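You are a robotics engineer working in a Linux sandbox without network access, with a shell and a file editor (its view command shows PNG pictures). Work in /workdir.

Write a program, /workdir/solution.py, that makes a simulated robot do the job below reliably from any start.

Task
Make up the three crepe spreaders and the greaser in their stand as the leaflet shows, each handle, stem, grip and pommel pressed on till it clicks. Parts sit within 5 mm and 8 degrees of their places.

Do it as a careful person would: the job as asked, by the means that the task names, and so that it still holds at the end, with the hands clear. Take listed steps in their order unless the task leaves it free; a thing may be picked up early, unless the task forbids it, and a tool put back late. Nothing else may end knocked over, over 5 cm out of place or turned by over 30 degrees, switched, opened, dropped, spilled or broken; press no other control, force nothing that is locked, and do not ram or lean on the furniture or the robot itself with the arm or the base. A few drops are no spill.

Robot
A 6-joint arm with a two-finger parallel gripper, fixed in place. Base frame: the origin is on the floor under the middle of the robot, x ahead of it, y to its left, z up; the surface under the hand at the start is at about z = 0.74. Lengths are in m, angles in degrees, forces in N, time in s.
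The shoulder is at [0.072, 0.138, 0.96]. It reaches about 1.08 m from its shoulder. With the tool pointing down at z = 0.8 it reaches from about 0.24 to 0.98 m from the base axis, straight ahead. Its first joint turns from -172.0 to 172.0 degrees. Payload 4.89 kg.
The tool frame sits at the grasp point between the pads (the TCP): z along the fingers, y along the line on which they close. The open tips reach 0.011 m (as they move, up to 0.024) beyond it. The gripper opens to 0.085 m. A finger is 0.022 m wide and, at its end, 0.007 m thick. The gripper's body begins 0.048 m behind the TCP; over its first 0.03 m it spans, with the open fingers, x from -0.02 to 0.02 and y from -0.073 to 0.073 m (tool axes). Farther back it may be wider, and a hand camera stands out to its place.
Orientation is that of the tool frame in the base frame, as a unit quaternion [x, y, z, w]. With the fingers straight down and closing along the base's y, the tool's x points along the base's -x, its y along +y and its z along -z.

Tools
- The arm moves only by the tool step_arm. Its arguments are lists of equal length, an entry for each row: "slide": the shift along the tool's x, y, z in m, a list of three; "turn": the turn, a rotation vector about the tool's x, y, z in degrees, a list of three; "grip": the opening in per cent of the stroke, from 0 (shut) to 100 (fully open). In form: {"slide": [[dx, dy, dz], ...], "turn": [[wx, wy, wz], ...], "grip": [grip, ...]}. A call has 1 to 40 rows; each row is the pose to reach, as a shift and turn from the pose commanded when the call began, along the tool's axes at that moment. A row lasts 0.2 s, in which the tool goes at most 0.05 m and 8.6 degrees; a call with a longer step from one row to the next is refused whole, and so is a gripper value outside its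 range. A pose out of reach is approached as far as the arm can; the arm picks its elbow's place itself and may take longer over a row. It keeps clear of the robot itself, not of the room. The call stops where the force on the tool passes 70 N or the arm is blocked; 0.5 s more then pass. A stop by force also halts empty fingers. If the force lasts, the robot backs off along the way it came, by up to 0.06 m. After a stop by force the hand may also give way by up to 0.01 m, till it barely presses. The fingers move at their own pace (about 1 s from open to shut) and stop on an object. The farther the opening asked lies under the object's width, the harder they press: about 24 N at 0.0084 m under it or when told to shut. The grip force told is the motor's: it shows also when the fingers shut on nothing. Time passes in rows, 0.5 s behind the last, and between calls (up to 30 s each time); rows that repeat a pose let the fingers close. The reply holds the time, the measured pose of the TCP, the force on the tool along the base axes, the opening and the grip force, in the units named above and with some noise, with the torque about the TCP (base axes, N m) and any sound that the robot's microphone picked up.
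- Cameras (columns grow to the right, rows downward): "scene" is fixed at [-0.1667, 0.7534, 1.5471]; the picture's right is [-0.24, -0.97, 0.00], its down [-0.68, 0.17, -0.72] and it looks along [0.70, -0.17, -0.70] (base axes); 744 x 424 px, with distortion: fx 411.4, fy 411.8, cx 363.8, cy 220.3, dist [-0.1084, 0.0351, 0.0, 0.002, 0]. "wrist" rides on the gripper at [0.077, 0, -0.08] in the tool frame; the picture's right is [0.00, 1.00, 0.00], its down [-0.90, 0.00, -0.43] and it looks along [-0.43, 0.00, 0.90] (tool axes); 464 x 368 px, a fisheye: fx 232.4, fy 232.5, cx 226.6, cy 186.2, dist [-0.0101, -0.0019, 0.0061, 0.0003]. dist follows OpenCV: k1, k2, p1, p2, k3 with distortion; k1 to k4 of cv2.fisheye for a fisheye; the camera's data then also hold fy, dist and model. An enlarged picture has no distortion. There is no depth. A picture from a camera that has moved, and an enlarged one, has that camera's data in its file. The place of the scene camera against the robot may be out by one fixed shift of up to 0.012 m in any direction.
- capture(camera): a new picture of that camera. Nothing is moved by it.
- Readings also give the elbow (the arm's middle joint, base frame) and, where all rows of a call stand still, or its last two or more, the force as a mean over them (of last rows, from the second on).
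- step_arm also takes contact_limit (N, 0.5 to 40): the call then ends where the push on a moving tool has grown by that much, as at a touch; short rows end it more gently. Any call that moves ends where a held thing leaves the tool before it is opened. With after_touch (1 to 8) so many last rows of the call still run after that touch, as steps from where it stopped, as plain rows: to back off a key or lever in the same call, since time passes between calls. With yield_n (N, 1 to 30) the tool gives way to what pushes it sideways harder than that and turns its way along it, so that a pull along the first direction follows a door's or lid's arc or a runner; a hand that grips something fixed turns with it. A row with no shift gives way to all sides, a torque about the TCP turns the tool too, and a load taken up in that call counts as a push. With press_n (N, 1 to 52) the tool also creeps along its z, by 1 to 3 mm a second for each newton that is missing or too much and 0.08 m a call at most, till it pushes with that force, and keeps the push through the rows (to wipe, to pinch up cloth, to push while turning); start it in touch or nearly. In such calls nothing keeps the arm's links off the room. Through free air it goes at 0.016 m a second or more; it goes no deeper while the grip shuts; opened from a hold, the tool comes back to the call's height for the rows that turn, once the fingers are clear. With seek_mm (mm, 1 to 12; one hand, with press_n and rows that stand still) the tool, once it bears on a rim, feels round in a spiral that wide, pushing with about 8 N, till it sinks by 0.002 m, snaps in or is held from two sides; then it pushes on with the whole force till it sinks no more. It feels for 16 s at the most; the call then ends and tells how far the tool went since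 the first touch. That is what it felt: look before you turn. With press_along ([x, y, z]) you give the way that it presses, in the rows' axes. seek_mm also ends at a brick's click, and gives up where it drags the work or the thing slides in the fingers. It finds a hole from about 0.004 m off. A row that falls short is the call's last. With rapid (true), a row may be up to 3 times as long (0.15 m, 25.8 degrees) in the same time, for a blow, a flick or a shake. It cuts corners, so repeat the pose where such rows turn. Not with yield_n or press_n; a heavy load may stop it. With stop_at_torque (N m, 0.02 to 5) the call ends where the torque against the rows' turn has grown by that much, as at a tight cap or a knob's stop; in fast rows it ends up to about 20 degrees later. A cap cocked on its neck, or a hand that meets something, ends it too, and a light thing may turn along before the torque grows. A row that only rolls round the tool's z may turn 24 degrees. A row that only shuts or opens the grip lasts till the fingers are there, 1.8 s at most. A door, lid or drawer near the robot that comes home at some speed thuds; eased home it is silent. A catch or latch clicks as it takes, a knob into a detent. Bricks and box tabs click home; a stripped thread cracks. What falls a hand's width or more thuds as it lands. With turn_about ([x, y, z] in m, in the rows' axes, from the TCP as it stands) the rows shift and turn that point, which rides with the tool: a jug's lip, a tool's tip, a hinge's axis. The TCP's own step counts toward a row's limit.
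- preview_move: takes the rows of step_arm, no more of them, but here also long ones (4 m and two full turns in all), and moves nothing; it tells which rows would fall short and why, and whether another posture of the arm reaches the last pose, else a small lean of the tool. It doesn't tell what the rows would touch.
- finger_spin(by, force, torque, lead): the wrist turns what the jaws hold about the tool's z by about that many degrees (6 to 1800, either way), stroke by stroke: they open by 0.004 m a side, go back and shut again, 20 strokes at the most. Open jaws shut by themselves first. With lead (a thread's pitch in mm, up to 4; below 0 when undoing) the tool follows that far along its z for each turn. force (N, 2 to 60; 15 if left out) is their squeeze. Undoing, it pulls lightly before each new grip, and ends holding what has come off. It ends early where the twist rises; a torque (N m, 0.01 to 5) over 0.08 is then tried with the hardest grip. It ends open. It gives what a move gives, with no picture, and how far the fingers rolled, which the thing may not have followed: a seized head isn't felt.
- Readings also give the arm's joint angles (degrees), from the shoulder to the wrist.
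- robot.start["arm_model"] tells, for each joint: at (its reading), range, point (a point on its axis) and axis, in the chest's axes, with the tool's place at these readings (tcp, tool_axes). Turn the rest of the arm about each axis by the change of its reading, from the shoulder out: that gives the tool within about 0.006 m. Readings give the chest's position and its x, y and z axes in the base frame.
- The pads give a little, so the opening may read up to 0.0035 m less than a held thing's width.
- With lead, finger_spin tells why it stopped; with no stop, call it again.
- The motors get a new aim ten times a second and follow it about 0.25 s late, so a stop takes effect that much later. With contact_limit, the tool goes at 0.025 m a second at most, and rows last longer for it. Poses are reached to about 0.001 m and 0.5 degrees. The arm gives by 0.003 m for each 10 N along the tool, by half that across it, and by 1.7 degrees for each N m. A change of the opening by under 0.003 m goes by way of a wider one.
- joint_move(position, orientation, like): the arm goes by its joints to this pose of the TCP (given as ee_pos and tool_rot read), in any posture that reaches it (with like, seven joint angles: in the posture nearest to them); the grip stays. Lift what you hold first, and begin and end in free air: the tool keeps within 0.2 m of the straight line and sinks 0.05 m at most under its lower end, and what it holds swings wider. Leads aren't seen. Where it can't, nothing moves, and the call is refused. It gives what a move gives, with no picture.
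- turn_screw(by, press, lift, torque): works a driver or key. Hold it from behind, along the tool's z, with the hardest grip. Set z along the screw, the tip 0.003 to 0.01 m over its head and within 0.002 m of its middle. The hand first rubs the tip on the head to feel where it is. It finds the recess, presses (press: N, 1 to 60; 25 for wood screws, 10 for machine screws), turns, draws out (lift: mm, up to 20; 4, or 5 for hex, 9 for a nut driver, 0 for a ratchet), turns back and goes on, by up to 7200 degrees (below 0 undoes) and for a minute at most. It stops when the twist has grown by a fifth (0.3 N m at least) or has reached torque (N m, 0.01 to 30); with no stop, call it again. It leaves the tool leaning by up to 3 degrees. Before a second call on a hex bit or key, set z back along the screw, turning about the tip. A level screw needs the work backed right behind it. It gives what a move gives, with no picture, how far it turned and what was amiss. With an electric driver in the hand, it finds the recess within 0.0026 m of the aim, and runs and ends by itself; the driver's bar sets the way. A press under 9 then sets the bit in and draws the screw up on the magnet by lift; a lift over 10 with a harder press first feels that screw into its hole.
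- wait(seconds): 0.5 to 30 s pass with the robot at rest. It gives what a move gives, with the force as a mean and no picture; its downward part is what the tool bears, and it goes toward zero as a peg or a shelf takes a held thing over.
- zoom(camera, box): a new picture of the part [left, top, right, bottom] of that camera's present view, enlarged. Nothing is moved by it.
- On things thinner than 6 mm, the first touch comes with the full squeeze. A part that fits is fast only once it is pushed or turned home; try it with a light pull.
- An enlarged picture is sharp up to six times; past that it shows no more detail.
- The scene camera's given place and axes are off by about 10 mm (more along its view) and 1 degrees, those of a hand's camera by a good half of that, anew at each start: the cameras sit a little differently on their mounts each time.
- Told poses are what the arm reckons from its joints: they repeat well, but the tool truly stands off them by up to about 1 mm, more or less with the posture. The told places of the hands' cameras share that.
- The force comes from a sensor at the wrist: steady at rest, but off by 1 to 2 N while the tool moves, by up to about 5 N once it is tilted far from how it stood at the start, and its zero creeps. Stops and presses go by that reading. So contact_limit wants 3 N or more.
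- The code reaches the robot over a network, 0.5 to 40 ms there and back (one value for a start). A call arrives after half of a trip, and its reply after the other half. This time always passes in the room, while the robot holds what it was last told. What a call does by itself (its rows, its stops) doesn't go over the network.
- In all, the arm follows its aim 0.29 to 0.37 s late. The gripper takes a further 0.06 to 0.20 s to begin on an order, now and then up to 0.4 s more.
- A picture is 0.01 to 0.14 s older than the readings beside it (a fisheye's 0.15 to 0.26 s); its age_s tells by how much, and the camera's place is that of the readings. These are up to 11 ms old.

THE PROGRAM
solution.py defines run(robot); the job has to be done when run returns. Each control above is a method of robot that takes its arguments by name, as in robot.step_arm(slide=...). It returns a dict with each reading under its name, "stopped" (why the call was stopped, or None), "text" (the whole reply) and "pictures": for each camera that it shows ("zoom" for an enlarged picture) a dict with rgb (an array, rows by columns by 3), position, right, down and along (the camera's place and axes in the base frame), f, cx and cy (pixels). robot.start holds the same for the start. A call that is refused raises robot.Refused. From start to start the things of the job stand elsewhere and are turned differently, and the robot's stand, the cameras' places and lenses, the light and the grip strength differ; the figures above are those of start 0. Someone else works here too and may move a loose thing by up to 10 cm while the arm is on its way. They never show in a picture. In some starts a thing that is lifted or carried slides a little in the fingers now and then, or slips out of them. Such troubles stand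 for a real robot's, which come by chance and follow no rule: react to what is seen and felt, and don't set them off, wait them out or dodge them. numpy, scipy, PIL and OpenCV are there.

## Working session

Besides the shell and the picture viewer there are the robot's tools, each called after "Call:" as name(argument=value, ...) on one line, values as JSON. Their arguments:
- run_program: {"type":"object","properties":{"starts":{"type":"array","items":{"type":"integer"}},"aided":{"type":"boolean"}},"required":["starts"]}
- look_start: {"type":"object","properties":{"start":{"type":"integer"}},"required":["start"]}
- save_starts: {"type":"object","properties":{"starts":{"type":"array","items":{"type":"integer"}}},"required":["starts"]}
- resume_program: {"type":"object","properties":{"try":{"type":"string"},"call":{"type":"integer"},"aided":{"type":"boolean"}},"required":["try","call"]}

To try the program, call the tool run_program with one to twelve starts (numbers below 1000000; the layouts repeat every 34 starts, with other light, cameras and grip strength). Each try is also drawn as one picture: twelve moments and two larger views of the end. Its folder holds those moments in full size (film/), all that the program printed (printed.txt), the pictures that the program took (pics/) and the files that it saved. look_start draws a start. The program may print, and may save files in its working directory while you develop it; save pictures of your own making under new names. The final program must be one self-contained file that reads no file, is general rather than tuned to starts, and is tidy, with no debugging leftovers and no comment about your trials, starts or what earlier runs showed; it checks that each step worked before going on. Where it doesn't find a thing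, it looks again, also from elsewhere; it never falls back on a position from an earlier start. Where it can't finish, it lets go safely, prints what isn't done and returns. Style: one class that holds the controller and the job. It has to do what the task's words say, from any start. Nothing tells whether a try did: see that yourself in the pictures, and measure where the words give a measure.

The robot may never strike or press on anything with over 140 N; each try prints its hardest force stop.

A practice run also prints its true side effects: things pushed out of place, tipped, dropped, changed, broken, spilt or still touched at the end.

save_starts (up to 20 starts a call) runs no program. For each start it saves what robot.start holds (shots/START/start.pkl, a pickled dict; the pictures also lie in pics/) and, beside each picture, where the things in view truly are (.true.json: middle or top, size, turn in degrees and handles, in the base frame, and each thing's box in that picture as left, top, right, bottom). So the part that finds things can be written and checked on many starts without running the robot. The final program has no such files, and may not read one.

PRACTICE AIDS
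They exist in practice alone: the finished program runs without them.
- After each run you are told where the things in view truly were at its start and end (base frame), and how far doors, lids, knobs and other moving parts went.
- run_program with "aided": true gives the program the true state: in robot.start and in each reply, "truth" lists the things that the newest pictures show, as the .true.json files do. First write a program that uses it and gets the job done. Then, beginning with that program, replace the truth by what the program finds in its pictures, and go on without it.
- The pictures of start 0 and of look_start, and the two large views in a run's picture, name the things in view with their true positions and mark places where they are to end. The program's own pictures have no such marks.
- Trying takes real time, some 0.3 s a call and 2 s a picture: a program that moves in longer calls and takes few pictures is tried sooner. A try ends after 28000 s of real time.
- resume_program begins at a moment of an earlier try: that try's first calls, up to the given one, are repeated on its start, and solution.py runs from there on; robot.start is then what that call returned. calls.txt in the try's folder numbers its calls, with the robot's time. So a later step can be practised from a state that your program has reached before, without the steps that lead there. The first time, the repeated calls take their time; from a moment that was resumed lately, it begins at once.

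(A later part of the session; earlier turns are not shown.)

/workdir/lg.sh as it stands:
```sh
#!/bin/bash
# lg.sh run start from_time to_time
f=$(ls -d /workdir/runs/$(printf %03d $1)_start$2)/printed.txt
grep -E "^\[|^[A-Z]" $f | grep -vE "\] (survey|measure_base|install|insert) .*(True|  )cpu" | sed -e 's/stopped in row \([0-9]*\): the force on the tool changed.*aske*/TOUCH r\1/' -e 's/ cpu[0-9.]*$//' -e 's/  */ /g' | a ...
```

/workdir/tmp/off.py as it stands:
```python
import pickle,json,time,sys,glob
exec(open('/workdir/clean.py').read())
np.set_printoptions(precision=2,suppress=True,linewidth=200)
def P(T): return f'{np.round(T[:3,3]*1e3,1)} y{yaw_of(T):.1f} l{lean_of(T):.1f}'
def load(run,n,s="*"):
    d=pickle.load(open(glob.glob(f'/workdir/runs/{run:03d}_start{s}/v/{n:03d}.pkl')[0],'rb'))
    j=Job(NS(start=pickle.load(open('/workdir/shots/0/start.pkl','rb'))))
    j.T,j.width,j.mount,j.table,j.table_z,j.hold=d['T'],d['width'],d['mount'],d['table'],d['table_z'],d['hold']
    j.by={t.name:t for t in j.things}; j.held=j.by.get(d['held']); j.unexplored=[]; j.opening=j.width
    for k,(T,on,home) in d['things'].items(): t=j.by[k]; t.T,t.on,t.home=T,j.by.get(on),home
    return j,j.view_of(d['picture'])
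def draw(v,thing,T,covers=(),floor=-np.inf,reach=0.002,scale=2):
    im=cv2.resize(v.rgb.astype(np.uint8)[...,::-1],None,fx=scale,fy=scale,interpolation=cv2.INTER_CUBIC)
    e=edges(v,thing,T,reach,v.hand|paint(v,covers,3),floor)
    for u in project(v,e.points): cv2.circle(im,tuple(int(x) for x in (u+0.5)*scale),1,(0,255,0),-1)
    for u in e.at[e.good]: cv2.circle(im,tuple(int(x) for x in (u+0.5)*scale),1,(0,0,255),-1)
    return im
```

View /workdir/runs/011_start4/film.png

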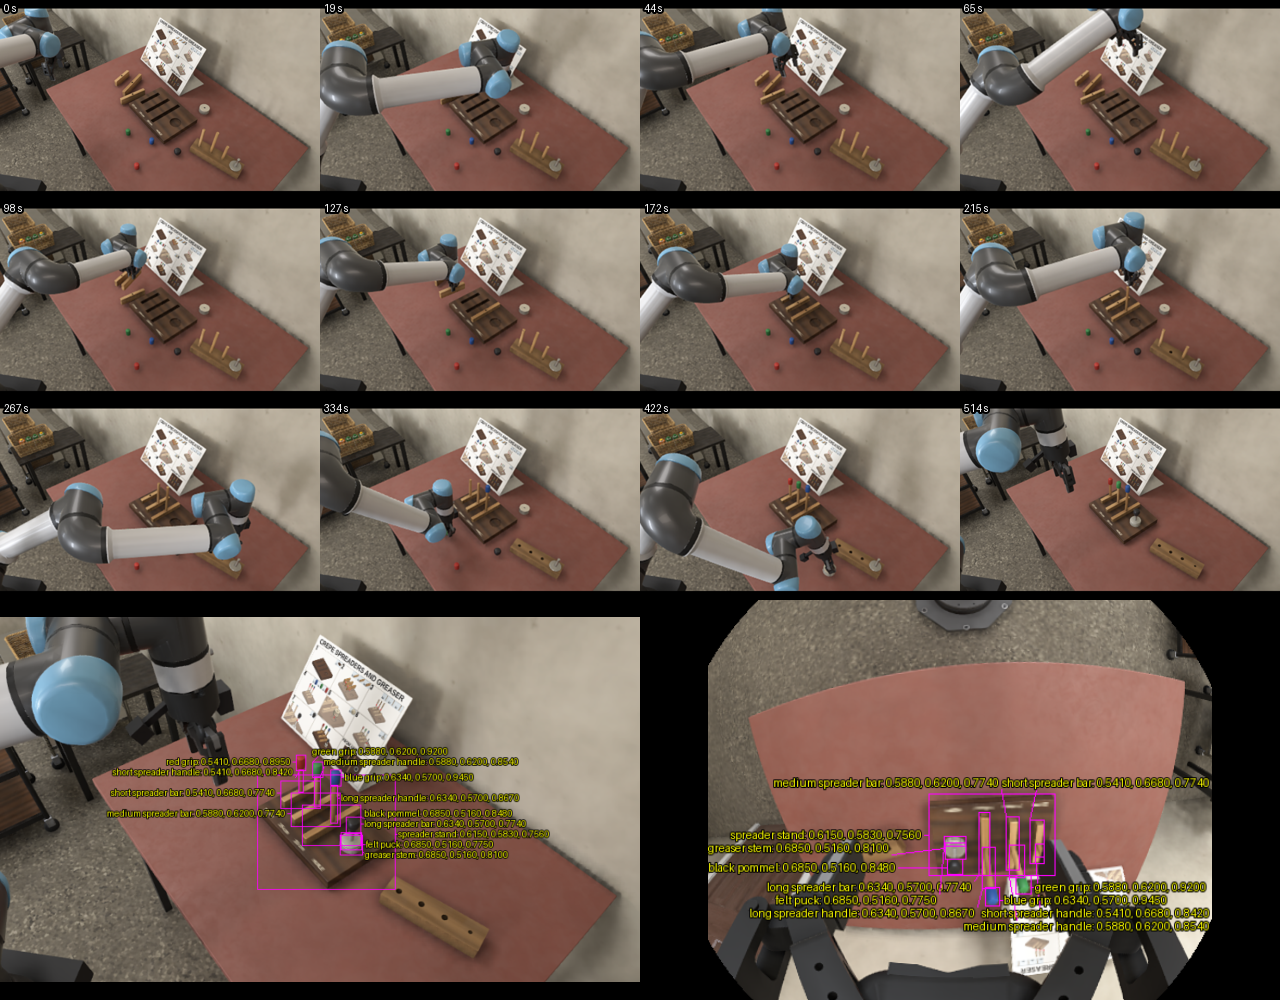

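```bash
cd /workdir; for s in 0 4; do echo == $s; ./lg.sh 11 $s 85 | grep -E "False|slipped|forget|NO ROUTE|push|set_down|press|fit .* 0\.[0-8]" | cut -c1-135; done
```

```text
== 0
[92s c53] v31 fit long bar 0.96/154 [305.8 878.3 790.1] y132.8 l0.5 d[ 0.04 -0.23 0.62] a0.2 err[ 0.69 -0.53 0.11]
[101s c56] v32 fit long bar 0.99/144 [573.2 523.2 820.8] y-21.4 l0.3 d[ 0.18 0.06 -0.38] a0.1 err[ 0.14 -0.77 -0.16]
[101s c57] v33 fit stand 1.00/233 [543.9 543. 739.6] y68.9 l0.1 d[-0.36 0.21 0.22] a0.1 err[-0.08 -0.96 -0.39]
[111s c63] press long bar True off [-0.17 -0.1 0.3 ]
[114s c66] v34 fit long bar 1.00/220 [546.4 565.9 754.3] y158.8 l0.7 d[0.28 0.37 0.68] a0.7 err[ 0.51 -0.91 0.28]
[118s c69] v36 fit medium bar 1.00/220 [392.8 706.6 739.8] y40.8 l0.1 d[-0.27 -0.81 0.41] a0.1 err[ 0.75 -0.39 -0.24]
[124s c73] v37 fit medium bar 0.99/148 [392.9 706.2 790.1] y40.9 l0.2 d[0.27 0.04 0.69] a0.1 err[ 0.92 -0.75 0.14]
[129s c75] v38 fit medium bar 1.00/148 [547.7 460.9 792.6] y-21.2 l0.2 d[ 0.24 0.27 -0.07] a0.0 err[-0.29 -1.1 0.56]
[129s c76] v39 fit stand 1.00/189 [543.5 543.2 739.9] y68.9 l0.1 d[-0.38 0.16 0.26] a0.1 err[-0.47 -0.8 -0.13]
[140s c83] press medium bar True off [-0.06 -0.55 0.64]
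[143s c86] v40 fit medium bar 1.00/220 [522.1 503.5 754.6] y159.2 l0.5 d[0.42 0.3 0.69] a0.6 err[ 0.17 -0.33 0.59]
[147s c89] v42 fit short bar 1.00/220 [304.5 714.4 739.6] y19.3 l0.0 d[ 0.25 -0.93 0.28] a0.1 err[ 1.56 -0.59 -0.4 ]
[155s c95] v43 fit short bar 0.99/145 [304.5 713.9 789.7] y19.4 l0.2 d[ 0.04 -0.11 0.33] a0.2 err[ 1.5 -0.2 -0.27]
[160s c97] v44 fit short bar 1.00/144 [523.1 397.9 824. ] y-21.2 l0.1 d[0.5 0.39 0.3 ] a0.3 err[ 0.18 -1.07 0.05]
[160s c98] v45 fit stand 1.00/99 [543.7 543.2 739.8] y68.9 l0.0 d[ 0.15 -0.01 -0.07] a0.1 err[-0.31 -0.81 -0.2 ]
[170s c104] press short bar True off [ 0.42 -0.4 0.39]
[173s c107] v46 fit short bar 1.00/203 [498.3 440.9 754.6] y158.8 l0.7 d[0.8 0.1 0.76] a0.7 err[ 0.49 -1.01 0.63]
[177s c110] v48 fit long handle 0.99/194 [818.7 446.1 747.8] y-44.8 l0.3 d[-0.62 -0.5 0.22] a0.3 err[ 0.15 -0.69 -0.18]
[184s c115] v49 fit long handle 1.00/77 [817.7 445.7 797.9] y-44.8 l0.4 d[-0.5 -0.55 0.34] a0.1 err[ 0.26 -1.04 -0.14]
[189s c117] v50 fit long handle 1.00/125 [562.6 578.6 844.8] y-28.7 l0.3 d[0.55 0.26 0.13] a0.6 err[ 0.25 -0.62 0.81]
[189s c118] v51 fit long bar 1.00/125 [546.7 566. 753.7] y158.9 l0.1 d[ 0.5 -0.01 -0.09] a0.1 err[ 0.72 -0.97 -0.31]
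[202s c126] press long handle True off [ 0.81 0.8 -4.08]
[210s c131] v53 fit medium handle 0.93/189 [778. 487.3 747.7] y-44.8 l0.2 d[-0.22 -0.3 0.12] a0.2 err[ 0.2 -0.56 0.17]
[216s c135] v54 fit medium handle 1.00/71 [777.4 487.1 798.2] y-44.8 l0.4 d[-0.38 -0.24 0.74] a0.2 err[ 0.82 -0.7 0.7 ]
[219s c137] v55 fit medium handle 1.00/77 [538.8 517.4 829.1] y-28.6 l0.5 d[0.27 0.2 0.15] a0.5 err[ 1.19 -0.84 0.58]
[219s c138] v56 fit medium bar 1.00/127 [522.5 503.6 753.8] y159.3 l0.1 d[ 0.32 0.07 -0.06] a0.1 err[ 0.51 -0.39 -0.23]
[232s c146] press medium handle True off [ 0.23 0.34 -2.9 ]
[241s c151] v58 fit short handle 0.99/183 [859.6 405.1 747.8] y-44.8 l0.5 d[-0.71 -0.36 0.19] a0.4 err[ 0.15 -0.7 -0.16]
[250s c158] v59 fit short handle 1.00/69 [859.2 405.2 798.4] y-44.8 l0.6 d[0.08 0.12 0.38] a0.1 err[ 0.83 -1.48 0.42]
[254s c160] v60 fit short handle 1.00/86 [516.3 451.9 827.5] y-29.0 l0.6 d[ 0.4 0.43 -0.1 ] a0.6 err[ 0.69 -0.4 -0.48]
[254s c161] v61 fit short bar 0.99/128 [498.7 441. 753.8] y158.9 l0.1 d[ 0.49 0.04 -0.08] a0.1 err[ 0.76 -1.04 -0.2 ]
[267s c169] press short handle True off [ 0.45 -0.21 -3.13]
[277s c174] v63 fit blue grip 1.00/220 [783.6 287.7 739.4] y-0.0 l0.2 d[ 0.36 0.29 -0.04] a0.1 err[ 0.51 -0.26 -0.88]
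[284s c179] v64 fit blue grip 0.99/116 [783.8 287.6 788.6] y0.1 l0.3 d[ 0.37 0.24 -0.26] a0.2 err[ 1.68 -0.32 -1.64]
[289s c181] v65 fit blue grip 1.00/116 [562.1 578. 973.3] y24.0 l0.1 d[-0.02 -0.08 0.14] a0.1 err[ 1.06 -0.08 -1.9 ]
[289s c182] v66 fit long handle 1.00/163 [546.4 565.8 779.9] y158.9 l0.3 d[-0.02 0.09 0.18] a0.3 err[ 0.72 -0.89 -0.13]
[299s c188] press blue grip True off [ 0.37 0.04 -0.85]
[307s c193] v68 fit green grip 1.00/220 [659.5 215.4 739.3] y-0.0 l0.1 d[ 0.16 1.12 -0.07] a0.2 err[ 0.49 -0.56 -0.94]
[318s c201] v69 fit green grip 1.00/112 [659.9 215.1 788.2] y-0.0 l0.4 d[ 0.54 0.14 -0.77] a0.3 err[ 0.84 -0.82 -2.01]
[322s c203] v70 fit green grip 1.00/111 [535.9 515.4 979. ] y32.0 l0.3 d[-0.07 -0.25 0.33] a0.1 err[ 0.86 -0.62 -1.28]
[322s c204] v71 fit medium handle 1.00/146 [521.8 503.4 779.9] y159.3 l0.2 d[-0.49 -0.09 0.17] a0.2 err[ 1.03 -0.48 0.44]
[333s c210] press green grip True off [ 0.64 0.1 -0.61]
[343s c215] v73 fit red grip 1.00/220 [948.2 302.3 739.2] y0.0 l0.2 d[ 0.52 -0.36 -0.19] a0.2 err[ 1.12 -0.68 -1.06]
[352s c222] v74 fit red grip 1.00/117 [949. 302.3 789.2] y-0.0 l0.3 d[ 0.74 0.22 -0.35] a0.2 err[ 0.96 -1.66 -1.01]
[358s c224] v75 fit red grip 0.99/116 [532.8 463.9 924.1] y53.4 l0.3 d[-0.13 0.15 0.31] a0.1 err[ 0.87 -0.22 -1.13]
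[358s c225] v76 fit short handle 1.00/127 [498.5 441.1 780. ] y158.9 l0.3 d[-0.15 -0.09 0.16] a0.3 err[ 0.61 -0.14 -0.04]
[368s c231] press red grip True off [ 0.35 0.54 -1.16]
[386s c237] v78 fit felt puck 1.00/220 [954. 510.1 740.3] y-0.0 l0.1 d[ 0.33 -1.44 0.84] a0.1 err[ 1.06 -0.89 0.26]
[394s c242] v79 fit felt puck 0.41/120 [954.9 510.5 788. ] y0.0 l0.1 d[ 0.53 0.41 -0.59] a0.0 err[ 0.9 -1.47 -0.03]
[394s c242] v79 fit felt puck 0.42/122 [954.8 510.3 787.6] y0.0 l0.6 d[ 0.52 0.32 -0.91] a0.5 err[ 0.88 -1.57 -0.35]
[394s c242] v79 fit felt puck 0.35/122 [954.4 510. 785.3] y-0.0 l1.6 d[0.33 0.15 4.77] a1.5 err[ 0.69 -1.73 -2.67]
[394s c242] v79 fit felt puck 0.38/120 [955.2 510.7 788.5] y-0.0 l0.8 d[ 0.69 0.51 -8.03] a0.9 err[ 1.05 -1.38 0.53]
[394s c242] v79 fit felt puck 0.48/122 [953. 509.1 786.3] y-0.2 l6.2 d[-0.19 -0.11 -2.35] a6.1 err[ 0.18 -2. -1.79]
[394s c242] v79 fit felt puck 0.37/122 [953.5 509.6 783.4] y-0.0 l2.2 d[-0.42 -0.24 10.8 ] a2.1 err[-0.05 -2.12 -4.64]
[394s c242] v79 fit felt puck 0.18/113 [953.5 509.4 802.5] y-0.0 l0.6 d[-0.72 -0.63 -2.1 ] a0.5 err[-0.35 -2.52 14.47]
[394s c242] gauge_hold False hold [-15.18 0.18 30.98] axis [ 30.17 0.21 -48.71]
[409s c245] v80 fit felt puck 0.38/121 [794.3 316.1 789.1] y-149.1 l0.3 d[-0.12 -0.52 0.09] a0.0 err[ 0.37 -0.91 0.06]
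[409s c245] v80 fit felt puck 0.37/121 [794.2 316.1 789.1] y-149.1 l0.3 d[-0.19 -0.53 0.16] a0.0 err[ 0.29 -0.92 0.12]
[409s c245] v80 fit felt puck 0.31/125 [794. 315.8 782.7] y-149.1 l0.7 d[-0.5 -0.97 1.77] a0.6 err[-0.02 -1.36 -6.27]
[409s c245] v80 fit felt puck 0.37/122 [794. 315.7 789.6] y-149.1 l1.2 d[-0.32 -0.69 -7.36] a1.2 err[ 0.16 -1.08 0.6 ]
[409s c245] v80 fit felt puck 0.33/123 [794.5 317. 787.7] y-149.1 l2.4 d[-0.18 -0.22 -1.28] a2.3 err[ 0.31 -0.61 -1.32]
[409s c245] v80 fit felt puck 0.25/126 [794.4 316.4 780.5] y-149.1 l1.8 d[-0.17 -0.62 7.49] a1.6 err[ 0.31 -1.01 -8.54]
[409s c245] v80 fit felt puck 0.15/112 [794.8 317.8 803.7] y-149.1 l0.4 d[ 0.39 1.09 -1.26] a0.2 err[ 0.87 0.7 14.71]
[409s c245] gauge_hold False hold [-15.18 0.18 30.98] axis [ 30.17 0.21 -48.71]
[416s c249] set_down True
[421s c252] v82 fit felt puck 1.00/220 [795.2 316.6 740.2] y23.3 l0.0 d[ 0.5 -0.08 0.85] a0.0 err[ 0.23 -0.36 0.24]
[428s c256] v83 fit felt puck 0.36/137 [795.6 316.8 788.3] y23.3 l0.1 d[ 0.54 0.26 -0.62] a0.1 err[ 1.58 -0.14 -0.68]
[428s c256] v83 fit felt puck 0.38/138 [796.1 317. 787.8] y23.3 l1.5 d[ 0.72 0.32 -1.11] a1.5 err[ 1.76 -0.08 -1.17]
[428s c256] v83 fit felt puck 0.27/141 [797.3 317.2 784.7] y23.3 l2.0 d[1.83 0.46 3.72] a2.0 err[ 2.87 0.06 -4.34]
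[428s c256] v83 fit felt puck 0.21/136 [794.3 316.4 791.9] y23.3 l0.2 d[-0.73 -0.18 -5.03] a0.1 err[ 0.31 -0.58 2.91]
[428s c256] v83 fit felt puck 0.40/141 [798. 317.6 786.5] y23.5 l12.1 d[ 0.18 0.2 -2.79] a12.1 err[ 1.22 -0.2 -2.85]
[428s c256] v83 fit felt puck 0.23/150 [801.9 318.6 773.2] y23.3 l4.4 d[5.79 1.7 0.19] a4.4 err[ 6.82 1.3 -15.87]
[428s c256] v83 fit felt puck 0.04/114 [794.9 316.5 806.8] y23.3 l0.3 d[-0.19 -0.1 1.89] a0.3 err[ 0.85 -0.5 17.83]
[428s c256] gauge_hold False hold [ 0.27 0.09 35.06] axis [ 0.08 0.24 -57.3 ]
[434s c258] v84 fit felt puck 0.32/138 [606.6 657.2 820.3] y38.9 l0.3 d[ 0.33 0.18 -0.47] a0.1 err[ 1.5 0.26 -0.74]
[434s c258] v84 fit felt puck 0.36/138 [606.7 657.2 820.1] y38.9 l0.9 d[ 0.35 0.11 -0.65] a0.8 err[ 1.52 0.19 -0.91]
[434s c258] v84 fit felt puck 0.29/140 [608.5 658.3 816.4] y38.9 l2.6 d[1.7 0.99 3.61] a2.5 err[ 2.87 1.07 -4.65]
[434s c258] v84 fit felt puck 0.10/126 [604.5 656.2 831.8] y38.9 l0.6 d[-1.79 -0.94 3.11] a0.5 err[-0.61 -0.86 10.85]
[434s c258] v84 fit felt puck 0.37/141 [610.1 659. 817.2] y39.1 l13.2 d[ 1.11 0.37 -3.91] a13.1 err[ 2.29 0.45 -4.17]
[434s c258] v84 fit felt puck 0.27/147 [611.3 660.5 806.9] y38.9 l3.8 d[4.35 2.92 2.17] a3.7 err[ 5.53 3. -14.1 ]
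[434s c258] v84 fit felt puck 0.10/121 [604.5 655.9 837.1] y38.9 l0.3 d[-1.67 -1.09 0.34] a0.2 err[-0.5 -1.02 16.08]
[434s c258] gauge_hold False hold [ 0.27 0.09 35.06] axis [ 0.08 0.24 -57.3 ]
[434s c259] v85 fit stand 0.84/61 [545.1 542.7 739.8] y69.1 l0.1 d[ 1.39 -0.49 -0.05] a0.3 err[ 1.08 -1.3 -0.25]
[444s c265] press felt puck True off [-0.01 0.03 0.73]
[447s c268] v86 fit felt puck 1.00/138 [574.2 635.5 761.3] y69.1 l0.1 d[-0.22 -0.87 0.65] a0.1 err[ 0.2 -0.47 0.26]
[453s c271] v88 fit greaser stem 0.98/181 [904.2 361.9 759.6] y-44.8 l0.2 d[-0.46 -0.11 -0.13] a0.2 err[ 0.13 -0.14 -0.44]
[464s c277] v90 fit greaser stem 0.93/168 [609. 643.5 839. ] y-103.3 l0.1 d[ 0.62 0.35 -0.1 ] a0.3 err[ 2.01 -1.56 -1.04]
[464s c278] v91 fit felt puck 1.00/137 [575. 635.5 761. ] y69.1 l0.0 d[0.78 0.01 0.37] a0.0 err[ 0.97 -0.48 -0.01]
[474s c284] press greaser stem True off [-0.06 -0.18 -0.48]
[485s c289] v93 fit black pommel 0.75/217 [706.1 299.3 739.2] y0.0 l0.0 d[ 0.76 0.52 -0.19] a0.0 err[ 1.11 -0.73 -0.62]
[493s c294] v94 fit black pommel 0.95/153 [706.6 299.4 788.6] y-0.0 l0.5 d[ 0.29 0.79 -0.95] a0.5 err[ 1.5 -0.64 -2.27]
[498s c296] v95 fit black pommel 0.93/152 [593.1 643.3 869.2] y9.1 l0.4 d[ 0.48 -0.07 0.03] a0.1 err[ 2.03 -0.79 -1.66]
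[498s c297] v96 fit stand 0.85/27 [545.1 542. 739.7] y69.0 l0.1 d[ 0.03 -0.73 -0. ] a0.1 err[ 1.11 -2.03 -0.25]
[498s c297] v96 fit stand 0.85/27 [545.1 541.9 739.8] y69.0 l0.1 d[ 0.04 -0.74 -0. ] a0.1 err[ 1.12 -2.04 -0.25]
[498s c297] measure_base black pommel False
[509s c304] press black pommel True off [-0.28 0.35 -1.59]
== 4
[86s c47] v30 fit long bar 1.00/220 [423.3 774.4 739.9] y66.3 l0.2 d[-3.45 0.32 0.3 ] a0.1 err[-0.75 -0.56 -0.1 ]
[98s c56] v31 fit long bar 0.74/176 [422. 774.2 789.4] y66.0 l0.5 d[-1.16 0.17 -0.16] a0.5 err[-0.11 -0.89 -0.56]
[98s c56] v31 fit long bar 0.75/176 [422. 774.2 789.3] y66.0 l0.6 d[-1.18 0.14 -0.28] a0.6 err[-0.13 -0.92 -0.68]
[98s c56] v31 fit long bar 0.79/179 [420.9 773. 784.8] y66.2 l1.1 d[-1.96 -0.57 3.17] a1.2 err[-0.91 -1.63 -5.22]
[98s c56] v31 fit long bar 0.74/176 [422.1 774.2 789.4] y66.0 l0.6 d[-1.13 0.14 -8.22] a0.6 err[-0.08 -0.92 -0.61]
[98s c56] v31 fit long bar 0.74/176 [422. 774.2 789.3] y66.0 l0.6 d[-1.18 0.14 -0.3 ] a0.6 err[-0.13 -0.92 -0.69]
[98s c56] v31 fit long bar 0.79/179 [420.8 773. 784.7] y66.2 l1.3 d[-2.02 -0.56 11.14] a1.3 err[-0.97 -1.62 -5.26]
[98s c56] v31 fit long bar 0.75/176 [422.2 774.2 789.5] y66.1 l0.7 d[ -1.08 0.14 -16.11] a0.6 err[-0.04 -0.92 -0.5 ]
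[103s c58] v32 fit long bar 0.90/176 [683.6 575.3 811.9] y42.7 l1.0 d[0.75 0.16 4.6 ] a0.8 err[-0.66 -0.84 -0.09]
[103s c58] v32 fit long bar 0.95/175 [683.8 575.5 812.5] y42.7 l1.4 d[0.83 0.22 5.15] a1.2 err[-0.58 -0.79 0.46]
[103s c59] v33 fit stand 1.00/273 [613.7 582.7 739.9] y-47.2 l0.1 d[-0.16 0.63 0.26] a0.1 err[-1.26 -0.35 -0.1 ]
[113s c65] press long bar True off [ 0.08 -0.27 0.64]
[119s c71] v36 fit medium bar 1.00/220 [441.7 679.8 740.2] y38.8 l0.3 d[-0.06 0.94 0.46] a0.0 err[-0.24 -1.25 0.16]
[127s c76] v37 fit medium bar 0.98/167 [441.2 680.1 791.1] y38.2 l0.2 d[-0.66 0.11 0.72] a0.6 err[-0.79 -0.94 1.08]
[130s c78] v38 fit medium bar 0.98/166 [637. 625.2 791.8] y42.7 l0.4 d[-0.4 -0.09 0.53] a0.5 err[-0.87 -0.71 0.79]
[141s c86] press medium bar True off [ 0.11 -0.06 1.56]
[144s c89] v40 fit medium bar 1.00/220 [587. 618.8 755.5] y42.8 l0.6 d[ 0.16 -0.44 1.57] a0.7 err[-0.82 -1.04 1.48]
[148s c92] v42 fit short bar 1.00/220 [351.5 826.4 740.2] y62.2 l0.1 d[-3.27 -0.38 0.52] a0.0 err[ 0.43 -0.61 0.17]
[159s c100] v43 fit short bar 0.97/160 [350.5 826.4 790.3] y61.9 l0.0 d[-0.87 0.08 0.53] a0.3 err[-0.51 -0.61 0.29]
[162s c102] v44 fit short bar 0.99/159 [591.5 674. 806.7] y42.7 l0.6 d[-0.25 0.04 0.15] a0.4 err[-0.28 -0.87 0.69]
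[172s c109] press short bar True off [ 0.03 -0.27 1.53]
[181s c115] v48 fit long handle 0.93/193 [850.2 358.9 748.1] y-30.9 l0.5 d[-0.85 -0.44 0.27] a0.5 err[-1.07 -0.84 0.05]
[193s c124] v49 fit long handle 1.00/64 [849.7 359. 798.5] y-30.9 l0.6 d[-0.4 0.13 0.18] a0.1 err[-1.37 -0.71 0.54]
[198s c126] v50 fit long handle 0.98/125 [651.2 546.3 813.8] y-10.0 l0.7 d[0.28 0.25 0.5 ] a0.8 err[-0.8 -1.04 0.83]
[198s c127] v51 fit long bar 1.00/123 [633.3 570.3 753.9] y42.7 l0.1 d[1.13 1.2 0.06] a0.1 err[-0.74 -0.7 -0.07]
[212s c135] press long handle True off [0.73 0.1 1.21]
[218s c140] v53 fit medium handle 0.87/187 [801.2 388.5 747.9] y-30.9 l0.1 d[-0.52 -1.04 0.1 ] a0.3 err[-0.76 -0.4 0.38]
[229s c148] v54 fit medium handle 1.00/66 [800.1 389.2 797.9] y-30.9 l0.2 d[-0.36 0.63 0.51] a0.2 err[-0.62 -0.78 0.39]
[235s c150] v55 fit medium handle 1.00/95 [593.6 588.1 813.9] y-39.8 l0.3 d[-0.49 0. 0.28] a0.3 err[-0.58 -0.6 0.44]
[235s c151] v56 fit medium bar 1.00/116 [587.7 619.4 753.9] y42.8 l0.0 d[0.92 1.21 0.01] a0.1 err[-0.29 -0.57 -0.15]
[248s c159] press medium handle True off [-0.14 0.24 0.8 ]
[258s c164] v58 fit short handle 0.97/184 [900.1 330. 748. ] y-30.9 l0.8 d[-0.46 0.67 0.2 ] a0.7 err[-1.1 -0.75 -0.04]
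[267s c170] v59 fit short handle 1.00/61 [899.1 330.7 797.6] y-30.9 l0.9 d[-0.43 0.36 0.36] a0.1 err[-0.93 -1.09 0.62]
[273s c172] v60 fit short handle 1.00/115 [582.8 676.9 815.2] y-32.6 l1.1 d[ 0.23 -0.07 0.6 ] a1.1 err[-0.4 -0.3 0.23]
[273s c173] v61 fit short bar 1.00/131 [541.2 667.9 753.9] y42.6 l0.0 d[0.39 0.65 0.08] a0.0 err[-0.8 -0.11 -0.11]
[286s c181] press short handle True off [0.11 0.35 0.77]
[305s c194] v64 fit blue grip 0.98/111 [579.1 403. 789.7] y0.0 l0.3 d[ 0.29 0.51 -0.41] a0.1 err[-0.02 -0.03 -1.56]
[309s c197] v66 fit long handle 1.00/150 [632.8 569.7 780.2] y42.7 l0.4 d[-0.02 -0.37 0.23] a0.4 err[-0.77 -1.07 0.16]
[322s c204] press blue grip True off [ 0.67 0.21 -1.02]
[329s c209] v68 fit green grip 1.00/220 [458.9 440.3 739.6] y-0.0 l0.1 d[0.34 2.36 0.02] a0.1 err[-1.09 -0.68 -0.62]
[340s c217] v69 fit green grip 0.97/112 [459. 440.9 788.7] y0.1 l0.3 d[ 0.37 0.67 -0.79] a0.2 err[-0.11 -0.14 -1.51]
[343s c219] v70 fit green grip 0.98/114 [586.8 590. 962.4] y-39.9 l0.2 d[-0.68 0.16 -0.15] a0.1 err[ 0.74 0.04 -1.82]
[343s c220] v71 fit medium handle 1.00/134 [587.6 619.3 780. ] y42.8 l0.2 d[-0.04 0.14 0.15] a0.2 err[-0.34 -0.42 0.5 ]
[355s c226] press green grip True off [ 0.19 0.42 -0.66]
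[372s c237] v74 fit red grip 1.00/110 [530. 265.5 788.4] y0.0 l0.4 d[ 0.79 0.51 -0.51] a0.3 err[-0.13 0.47 -0.9 ]
[379s c240] v76 fit short handle 1.00/137 [540.6 667.5 780.1] y42.6 l0.2 d[-0.39 -0.39 0.18] a0.2 err[-1.19 -1.51 0.08]
[391s c247] press red grip True off [ 0.17 0.32 -0.95]
[401s c252] v78 fit felt puck 0.13/90 [1230.9 612.8 739.6] y0.0 l0.0 d[-3.14 -3.97 -0.03] a0.0 err[393.92 -24.23 -0.4 ]
[401s c253] v79 fit felt puck 0.98/220 [836.5 636. 740.4] y0.0 l0.0 d[-1.79 0.65 0.69] a0.0 err[-0.53 -0.96 0.39]
[409s c258] v80 fit felt puck 0.35/145 [837.1 636.7 788.7] y-0.0 l0.2 d[ 0.9 0.92 -0.15] a0.1 err[ 0.15 -1.2 0.73]
[409s c258] v80 fit felt puck 0.37/145 [838.2 638.3 787.6] y-0.0 l1.3 d[ 1.73 2.13 -1.3 ] a1.4 err[ 0.99 0.01 -0.42]
[409s c258] v80 fit felt puck 0.41/146 [841.1 642.1 784.7] y-0.2 l5.7 d[3.97 5.14 3.71] a5.8 err[ 3.22 3.03 -3.42]
[409s c258] v80 fit felt puck 0.33/144 [835.5 634.9 790.3] y-0.0 l2.4 d[-0.4 -0.55 -6.61] a2.2 err[-1.14 -2.67 2.27]
[409s c258] v80 fit felt puck 0.67/153 [849.6 653.4 777.9] y-4.4 l31.0 d[ 8.95 11.83 -13.01] a31.1 err[ 8.2 9.71 -12.13]
[409s c258] v80 fit felt puck 0.05/175 [834.5 633.4 776. ] y-0.1 l4.0 d[-1.17 -1.7 3.13] a3.8 err[ -1.92 -3.82 -11.99]
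[409s c258] v80 fit felt puck 0.00/53 [835.4 634.7 810.2] y-0.1 l2.7 d[-1.27 -1.67 5.27] a2.8 err[-2.02 -3.79 22.14]
[409s c258] gauge_hold False hold [11.85 -0.26 33.16] axis [-23.27 0.25 -52.36]
[414s c260] v81 fit felt puck 0.36/145 [761.4 274.1 790.1] y-38.2 l0.5 d[ 1.57 0.41 -0.32] a0.2 err[-0.55 -0.81 0.06]
[414s c260] v81 fit felt puck 0.40/146 [764.7 274.8 788. ] y-38.2 l2.5 d[ 4.21 0.95 -2.44] a2.6 err[ 2.08 -0.27 -2.06]
[414s c260] v81 fit felt puck 0.06/170 [757.3 272.9 779.8] y-38.2 l1.9 d[-2.21 -0.62 -2.61] a1.6 err[ -4.34 -1.84 -10.23]
[414s c260] v81 fit felt puck 0.14/133 [756.4 272.8 799.6] y-38.2 l3.0 d[-4.25 -1.06 1.2 ] a3.1 err[-6.37 -2.28 9.59]
[414s c260] v81 fit felt puck 0.64/151 [778.5 278.7 780.2] y-40.2 l21.8 d[ 13.56 3.72 -11.19] a21.9 err[ 11.44 2.5 -10.81]
[414s c260] v81 fit felt puck 0.05/178 [759.5 273.6 774.5] y-38.2 l0.7 d[-0.3 -0.08 0.09] a0.4 err[ -2.43 -1.31 -15.53]
[414s c260] v81 fit felt puck 0.15/111 [760.6 273.8 806.8] y-38.2 l2.4 d[1.27 0.29 0.37] a2.2 err[-0.86 -0.93 16.75]
[414s c260] gauge_hold False hold [11.85 -0.26 33.16] axis [-23.27 0.25 -52.36]
[422s c264] set_down True
[425s c267] v83 fit felt puck 1.00/220 [758.4 275.5 740.6] y21.5 l0.0 d[0.31 1.27 0.92] a0.0 err[-0.59 -0.51 0.56]
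[434s c272] v84 fit felt puck 0.34/131 [759.2 275. 788.6] y21.5 l0.1 d[ 0.26 -0.18 -0.29] a0.1 err[ 0.16 -0.99 -0.43]
[434s c272] v84 fit felt puck 0.34/131 [759.6 275.1 788.1] y21.5 l1.3 d[ 0.37 -0.13 -0.75] a1.3 err[ 0.28 -0.94 -0.89]
[434s c272] v84 fit felt puck 0.29/134 [761.3 275.8 783.9] y21.5 l1.9 d[1.98 0.54 3.03] a1.9 err[ 1.89 -0.27 -5.11]
[434s c272] v84 fit felt puck 0.32/131 [759. 274.9 788.8] y21.5 l0.3 d[ 0.16 -0.21 -8.08] a0.3 err[ 0.06 -1.02 -0.23]
[434s c272] v84 fit felt puck 0.30/133 [763.5 276. 784.7] y21.8 l16.3 d[ 0.76 -0.06 -4.7 ] a16.3 err[ 0.67 -0.87 -4.85]
[434s c272] v84 fit felt puck 0.22/138 [763.8 276.6 778.4] y21.5 l3.7 d[4.01 1.2 5.48] a3.7 err[ 3.92 0.39 -10.67]
[434s c272] v84 fit felt puck 0.06/117 [756.4 274.6 803.6] y21.5 l0.1 d[-2.55 -0.64 -1.29] a0.0 err[-2.64 -1.45 14.57]
[434s c272] gauge_hold False hold [-0.67 -0.1 35.14] axis [ 0.13 -0.09 -57.3 ]
[437s c274] v85 fit felt puck 0.35/131 [723.6 518.2 821.4] y13.1 l0.3 d[ 0.5 0.04 -0.52] a0.1 err[ 0.54 -0.87 -0.56]
[437s c274] v85 fit felt puck 0.34/131 [725.2 518.5 820. ] y13.1 l2.2 d[ 1.62 0.31 -2.01] a2.1 err[ 1.66 -0.61 -2.05]
[437s c274] v85 fit felt puck 0.30/135 [726.7 518.6 816. ] y13.1 l3.0 d[2.94 0.42 2. ] a2.9 err[ 2.98 -0.5 -6.05]
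[437s c274] v85 fit felt puck 0.11/125 [722.3 518.2 827.9] y13.1 l0.9 d[-0.97 0.01 -2.03] a0.8 err[-0.93 -0.91 5.93]
[437s c274] v85 fit felt puck 0.41/133 [726.8 518.6 819.2] y13.3 l13.1 d[ 0.57 0.11 -3.14] a13.0 err[ 0.61 -0.8 -3.18]
[437s c274] v85 fit felt puck 0.28/139 [728.9 518.8 810.9] y13.1 l5.2 d[4.58 0.53 4.89] a5.1 err[ 4.62 -0.39 -11.16]
[437s c274] v85 fit felt puck 0.10/118 [720.1 518. 835.8] y13.1 l0.6 d[-3.12 -0.13 -2.12] a0.5 err[-3.08 -1.04 13.84]
[437s c274] gauge_hold False hold [-0.67 -0.1 35.14] axis [ 0.13 -0.09 -57.3 ]
[437s c275] v86 fit stand 0.94/62 [614.5 582.9 739.9] y-47.2 l0.1 d[1.48 1.21 0.08] a0.1 err[-0.5 -0.08 -0.06]
[447s c281] press felt puck True off [ 0.28 -0.03 0.38]
[450s c284] v87 fit felt puck 1.00/139 [684.8 515.9 762.5] y-47.2 l0.2 d[-0.64 0.8 1.44] a0.2 err[-1.12 -0.06 1.52]
[462s c292] v90 fit greaser stem 0.77/162 [954.8 299.6 809.4] y-30.9 l0.5 d[ 1.2 0.24 -0.09] a0.5 err[ 1.09 -0.33 -0.63]
[462s c292] v90 fit greaser stem 0.78/162 [954.8 299.6 809.3] y-30.9 l0.6 d[ 1.27 0.26 -0.17] a0.6 err[ 1.16 -0.31 -0.71]
[462s c292] v90 fit greaser stem 0.56/165 [955.1 299.7 809.2] y-30.9 l1.9 d[ 0.04 -0.09 7.69] a1.9 err[-0.07 -0.66 -0.85]
[462s c292] v90 fit greaser stem 0.77/162 [954.7 299.6 809.3] y-30.9 l0.6 d[ 1.24 0.25 -8.14] a0.6 err[ 1.13 -0.32 -0.67]
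[462s c292] v90 fit greaser stem 0.78/162 [954.8 299.6 809.3] y-30.9 l0.6 d[ 1.27 0.26 -0.18] a0.6 err[ 1.17 -0.31 -0.71]
[462s c292] v90 fit greaser stem 0.62/160 [960. 301.3 806.6] y-31.4 l10.4 d[-0.4 0.08 12.48] a10.5 err[-0.5 -0.48 -4.06]
[462s c292] v90 fit greaser stem 0.77/162 [954.7 299.6 809.3] y-30.9 l0.6 d[ 1.23 0.24 -16.13] a0.6 err[ 1.13 -0.32 -0.67]
[466s c294] v91 fit greaser stem 0.89/162 [721.1 522. 839.3] y20.1 l0.6 d[-0.32 -0.31 0.27] a0.4 err[-0.22 -0.26 -0.73]
[466s c294] v91 fit greaser stem 0.90/166 [720.3 520.5 840.4] y20.1 l0.7 d[-1.05 -1.89 1.4 ] a0.5 err[-0.95 -1.85 0.4 ]
[466s c294] v91 fit greaser stem 0.81/165 [720.6 521. 840.1] y20.1 l1.5 d[-0.98 -1.9 9.05] a1.3 err[-0.88 -1.86 0.04]
[466s c294] v91 fit greaser stem 0.90/166 [720.3 520.5 840.4] y20.1 l0.7 d[-1.06 -1.91 -6.57] a0.5 err[-0.96 -1.86 0.42]
[466s c294] v91 fit greaser stem 0.90/166 [720.3 520.5 840.4] y20.1 l0.7 d[-1.06 -1.9 1.42] a0.5 err[-0.96 -1.86 0.41]
[466s c294] v91 fit greaser stem 0.59/158 [722.4 528.1 832.8] y19.9 l8.6 d[-0.72 0.89 9.35] a8.4 err[-0.62 0.94 -7.66]
[466s c295] v92 fit felt puck 1.00/137 [684.8 515.9 761.5] y-47.2 l0.0 d[-0.06 -0.06 0.42] a0.0 err[-1.23 -0.14 0.49]
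[477s c301] press greaser stem True off [ 0.09 0.07 -0.79]
[484s c306] v94 fit black pommel 0.82/220 [702.8 357.1 739.2] y-0.0 l0.1 d[-1.83 1.17 -0.35] a0.0 err[-1.22 -0.89 -0.62]
[492s c311] v95 fit black pommel 0.95/150 [703.8 357.7 788.2] y0.0 l0.6 d[ 0.77 0.48 -0.5 ] a0.5 err[ 0.65 -0.31 -1.62]
[495s c313] v96 fit black pommel 0.93/150 [704. 515.4 867.1] y-16.8 l0.1 d[ 0.06 -0.33 -0.12] a0.1 err[ 1.04 -0.57 -1.7 ]
[495s c314] v97 fit stand 0.95/21 [614. 582.5 740. ] y-47.3 l0.1 d[-0.52 -0.45 0.02] a0.1 err[-1.02 -0.52 -0.04]
[495s c314] v97 fit stand 0.95/20 [613.9 582.3 740. ] y-47.2 l0.1 d[-0.63 -0.61 0.01] a0.0 err[-1.13 -0.68 -0.05]
[495s c314] measure_base black pommel False
[506s c321] press black pommel True off [ 0.84 -0.41 -2.14]
```

```bash
cd /workdir && cat > tmp/t1.py <<'E'
exec(open('/workdir/tmp/off.py').read())
ims=[]
for s,n in ((0,79),(0,84),(4,90),(4,31),(4,95),(4,97)):
    j,v=load(11,n,s); t=j.held
    T=j.T@j.hold
    im=draw(v,t,T,scale=1.4,reach=0.004); ims.append(cv2.resize(im,(600,600)))
    print(j.width,im.shape)
cv2.imwrite('tmp/m.png',np.vstack([np.hstack(ims[:3]),np.hstack(ims[3:])]))
E
python tmp/t1.py
```

```text
0.0415 (650, 650, 3)
0.0424 (650, 650, 3)
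0.0115 (650, 650, 3)
0.018 (650, 650, 3)
0.0324 (650, 650, 3)
0.0324 (650, 650, 3)
```

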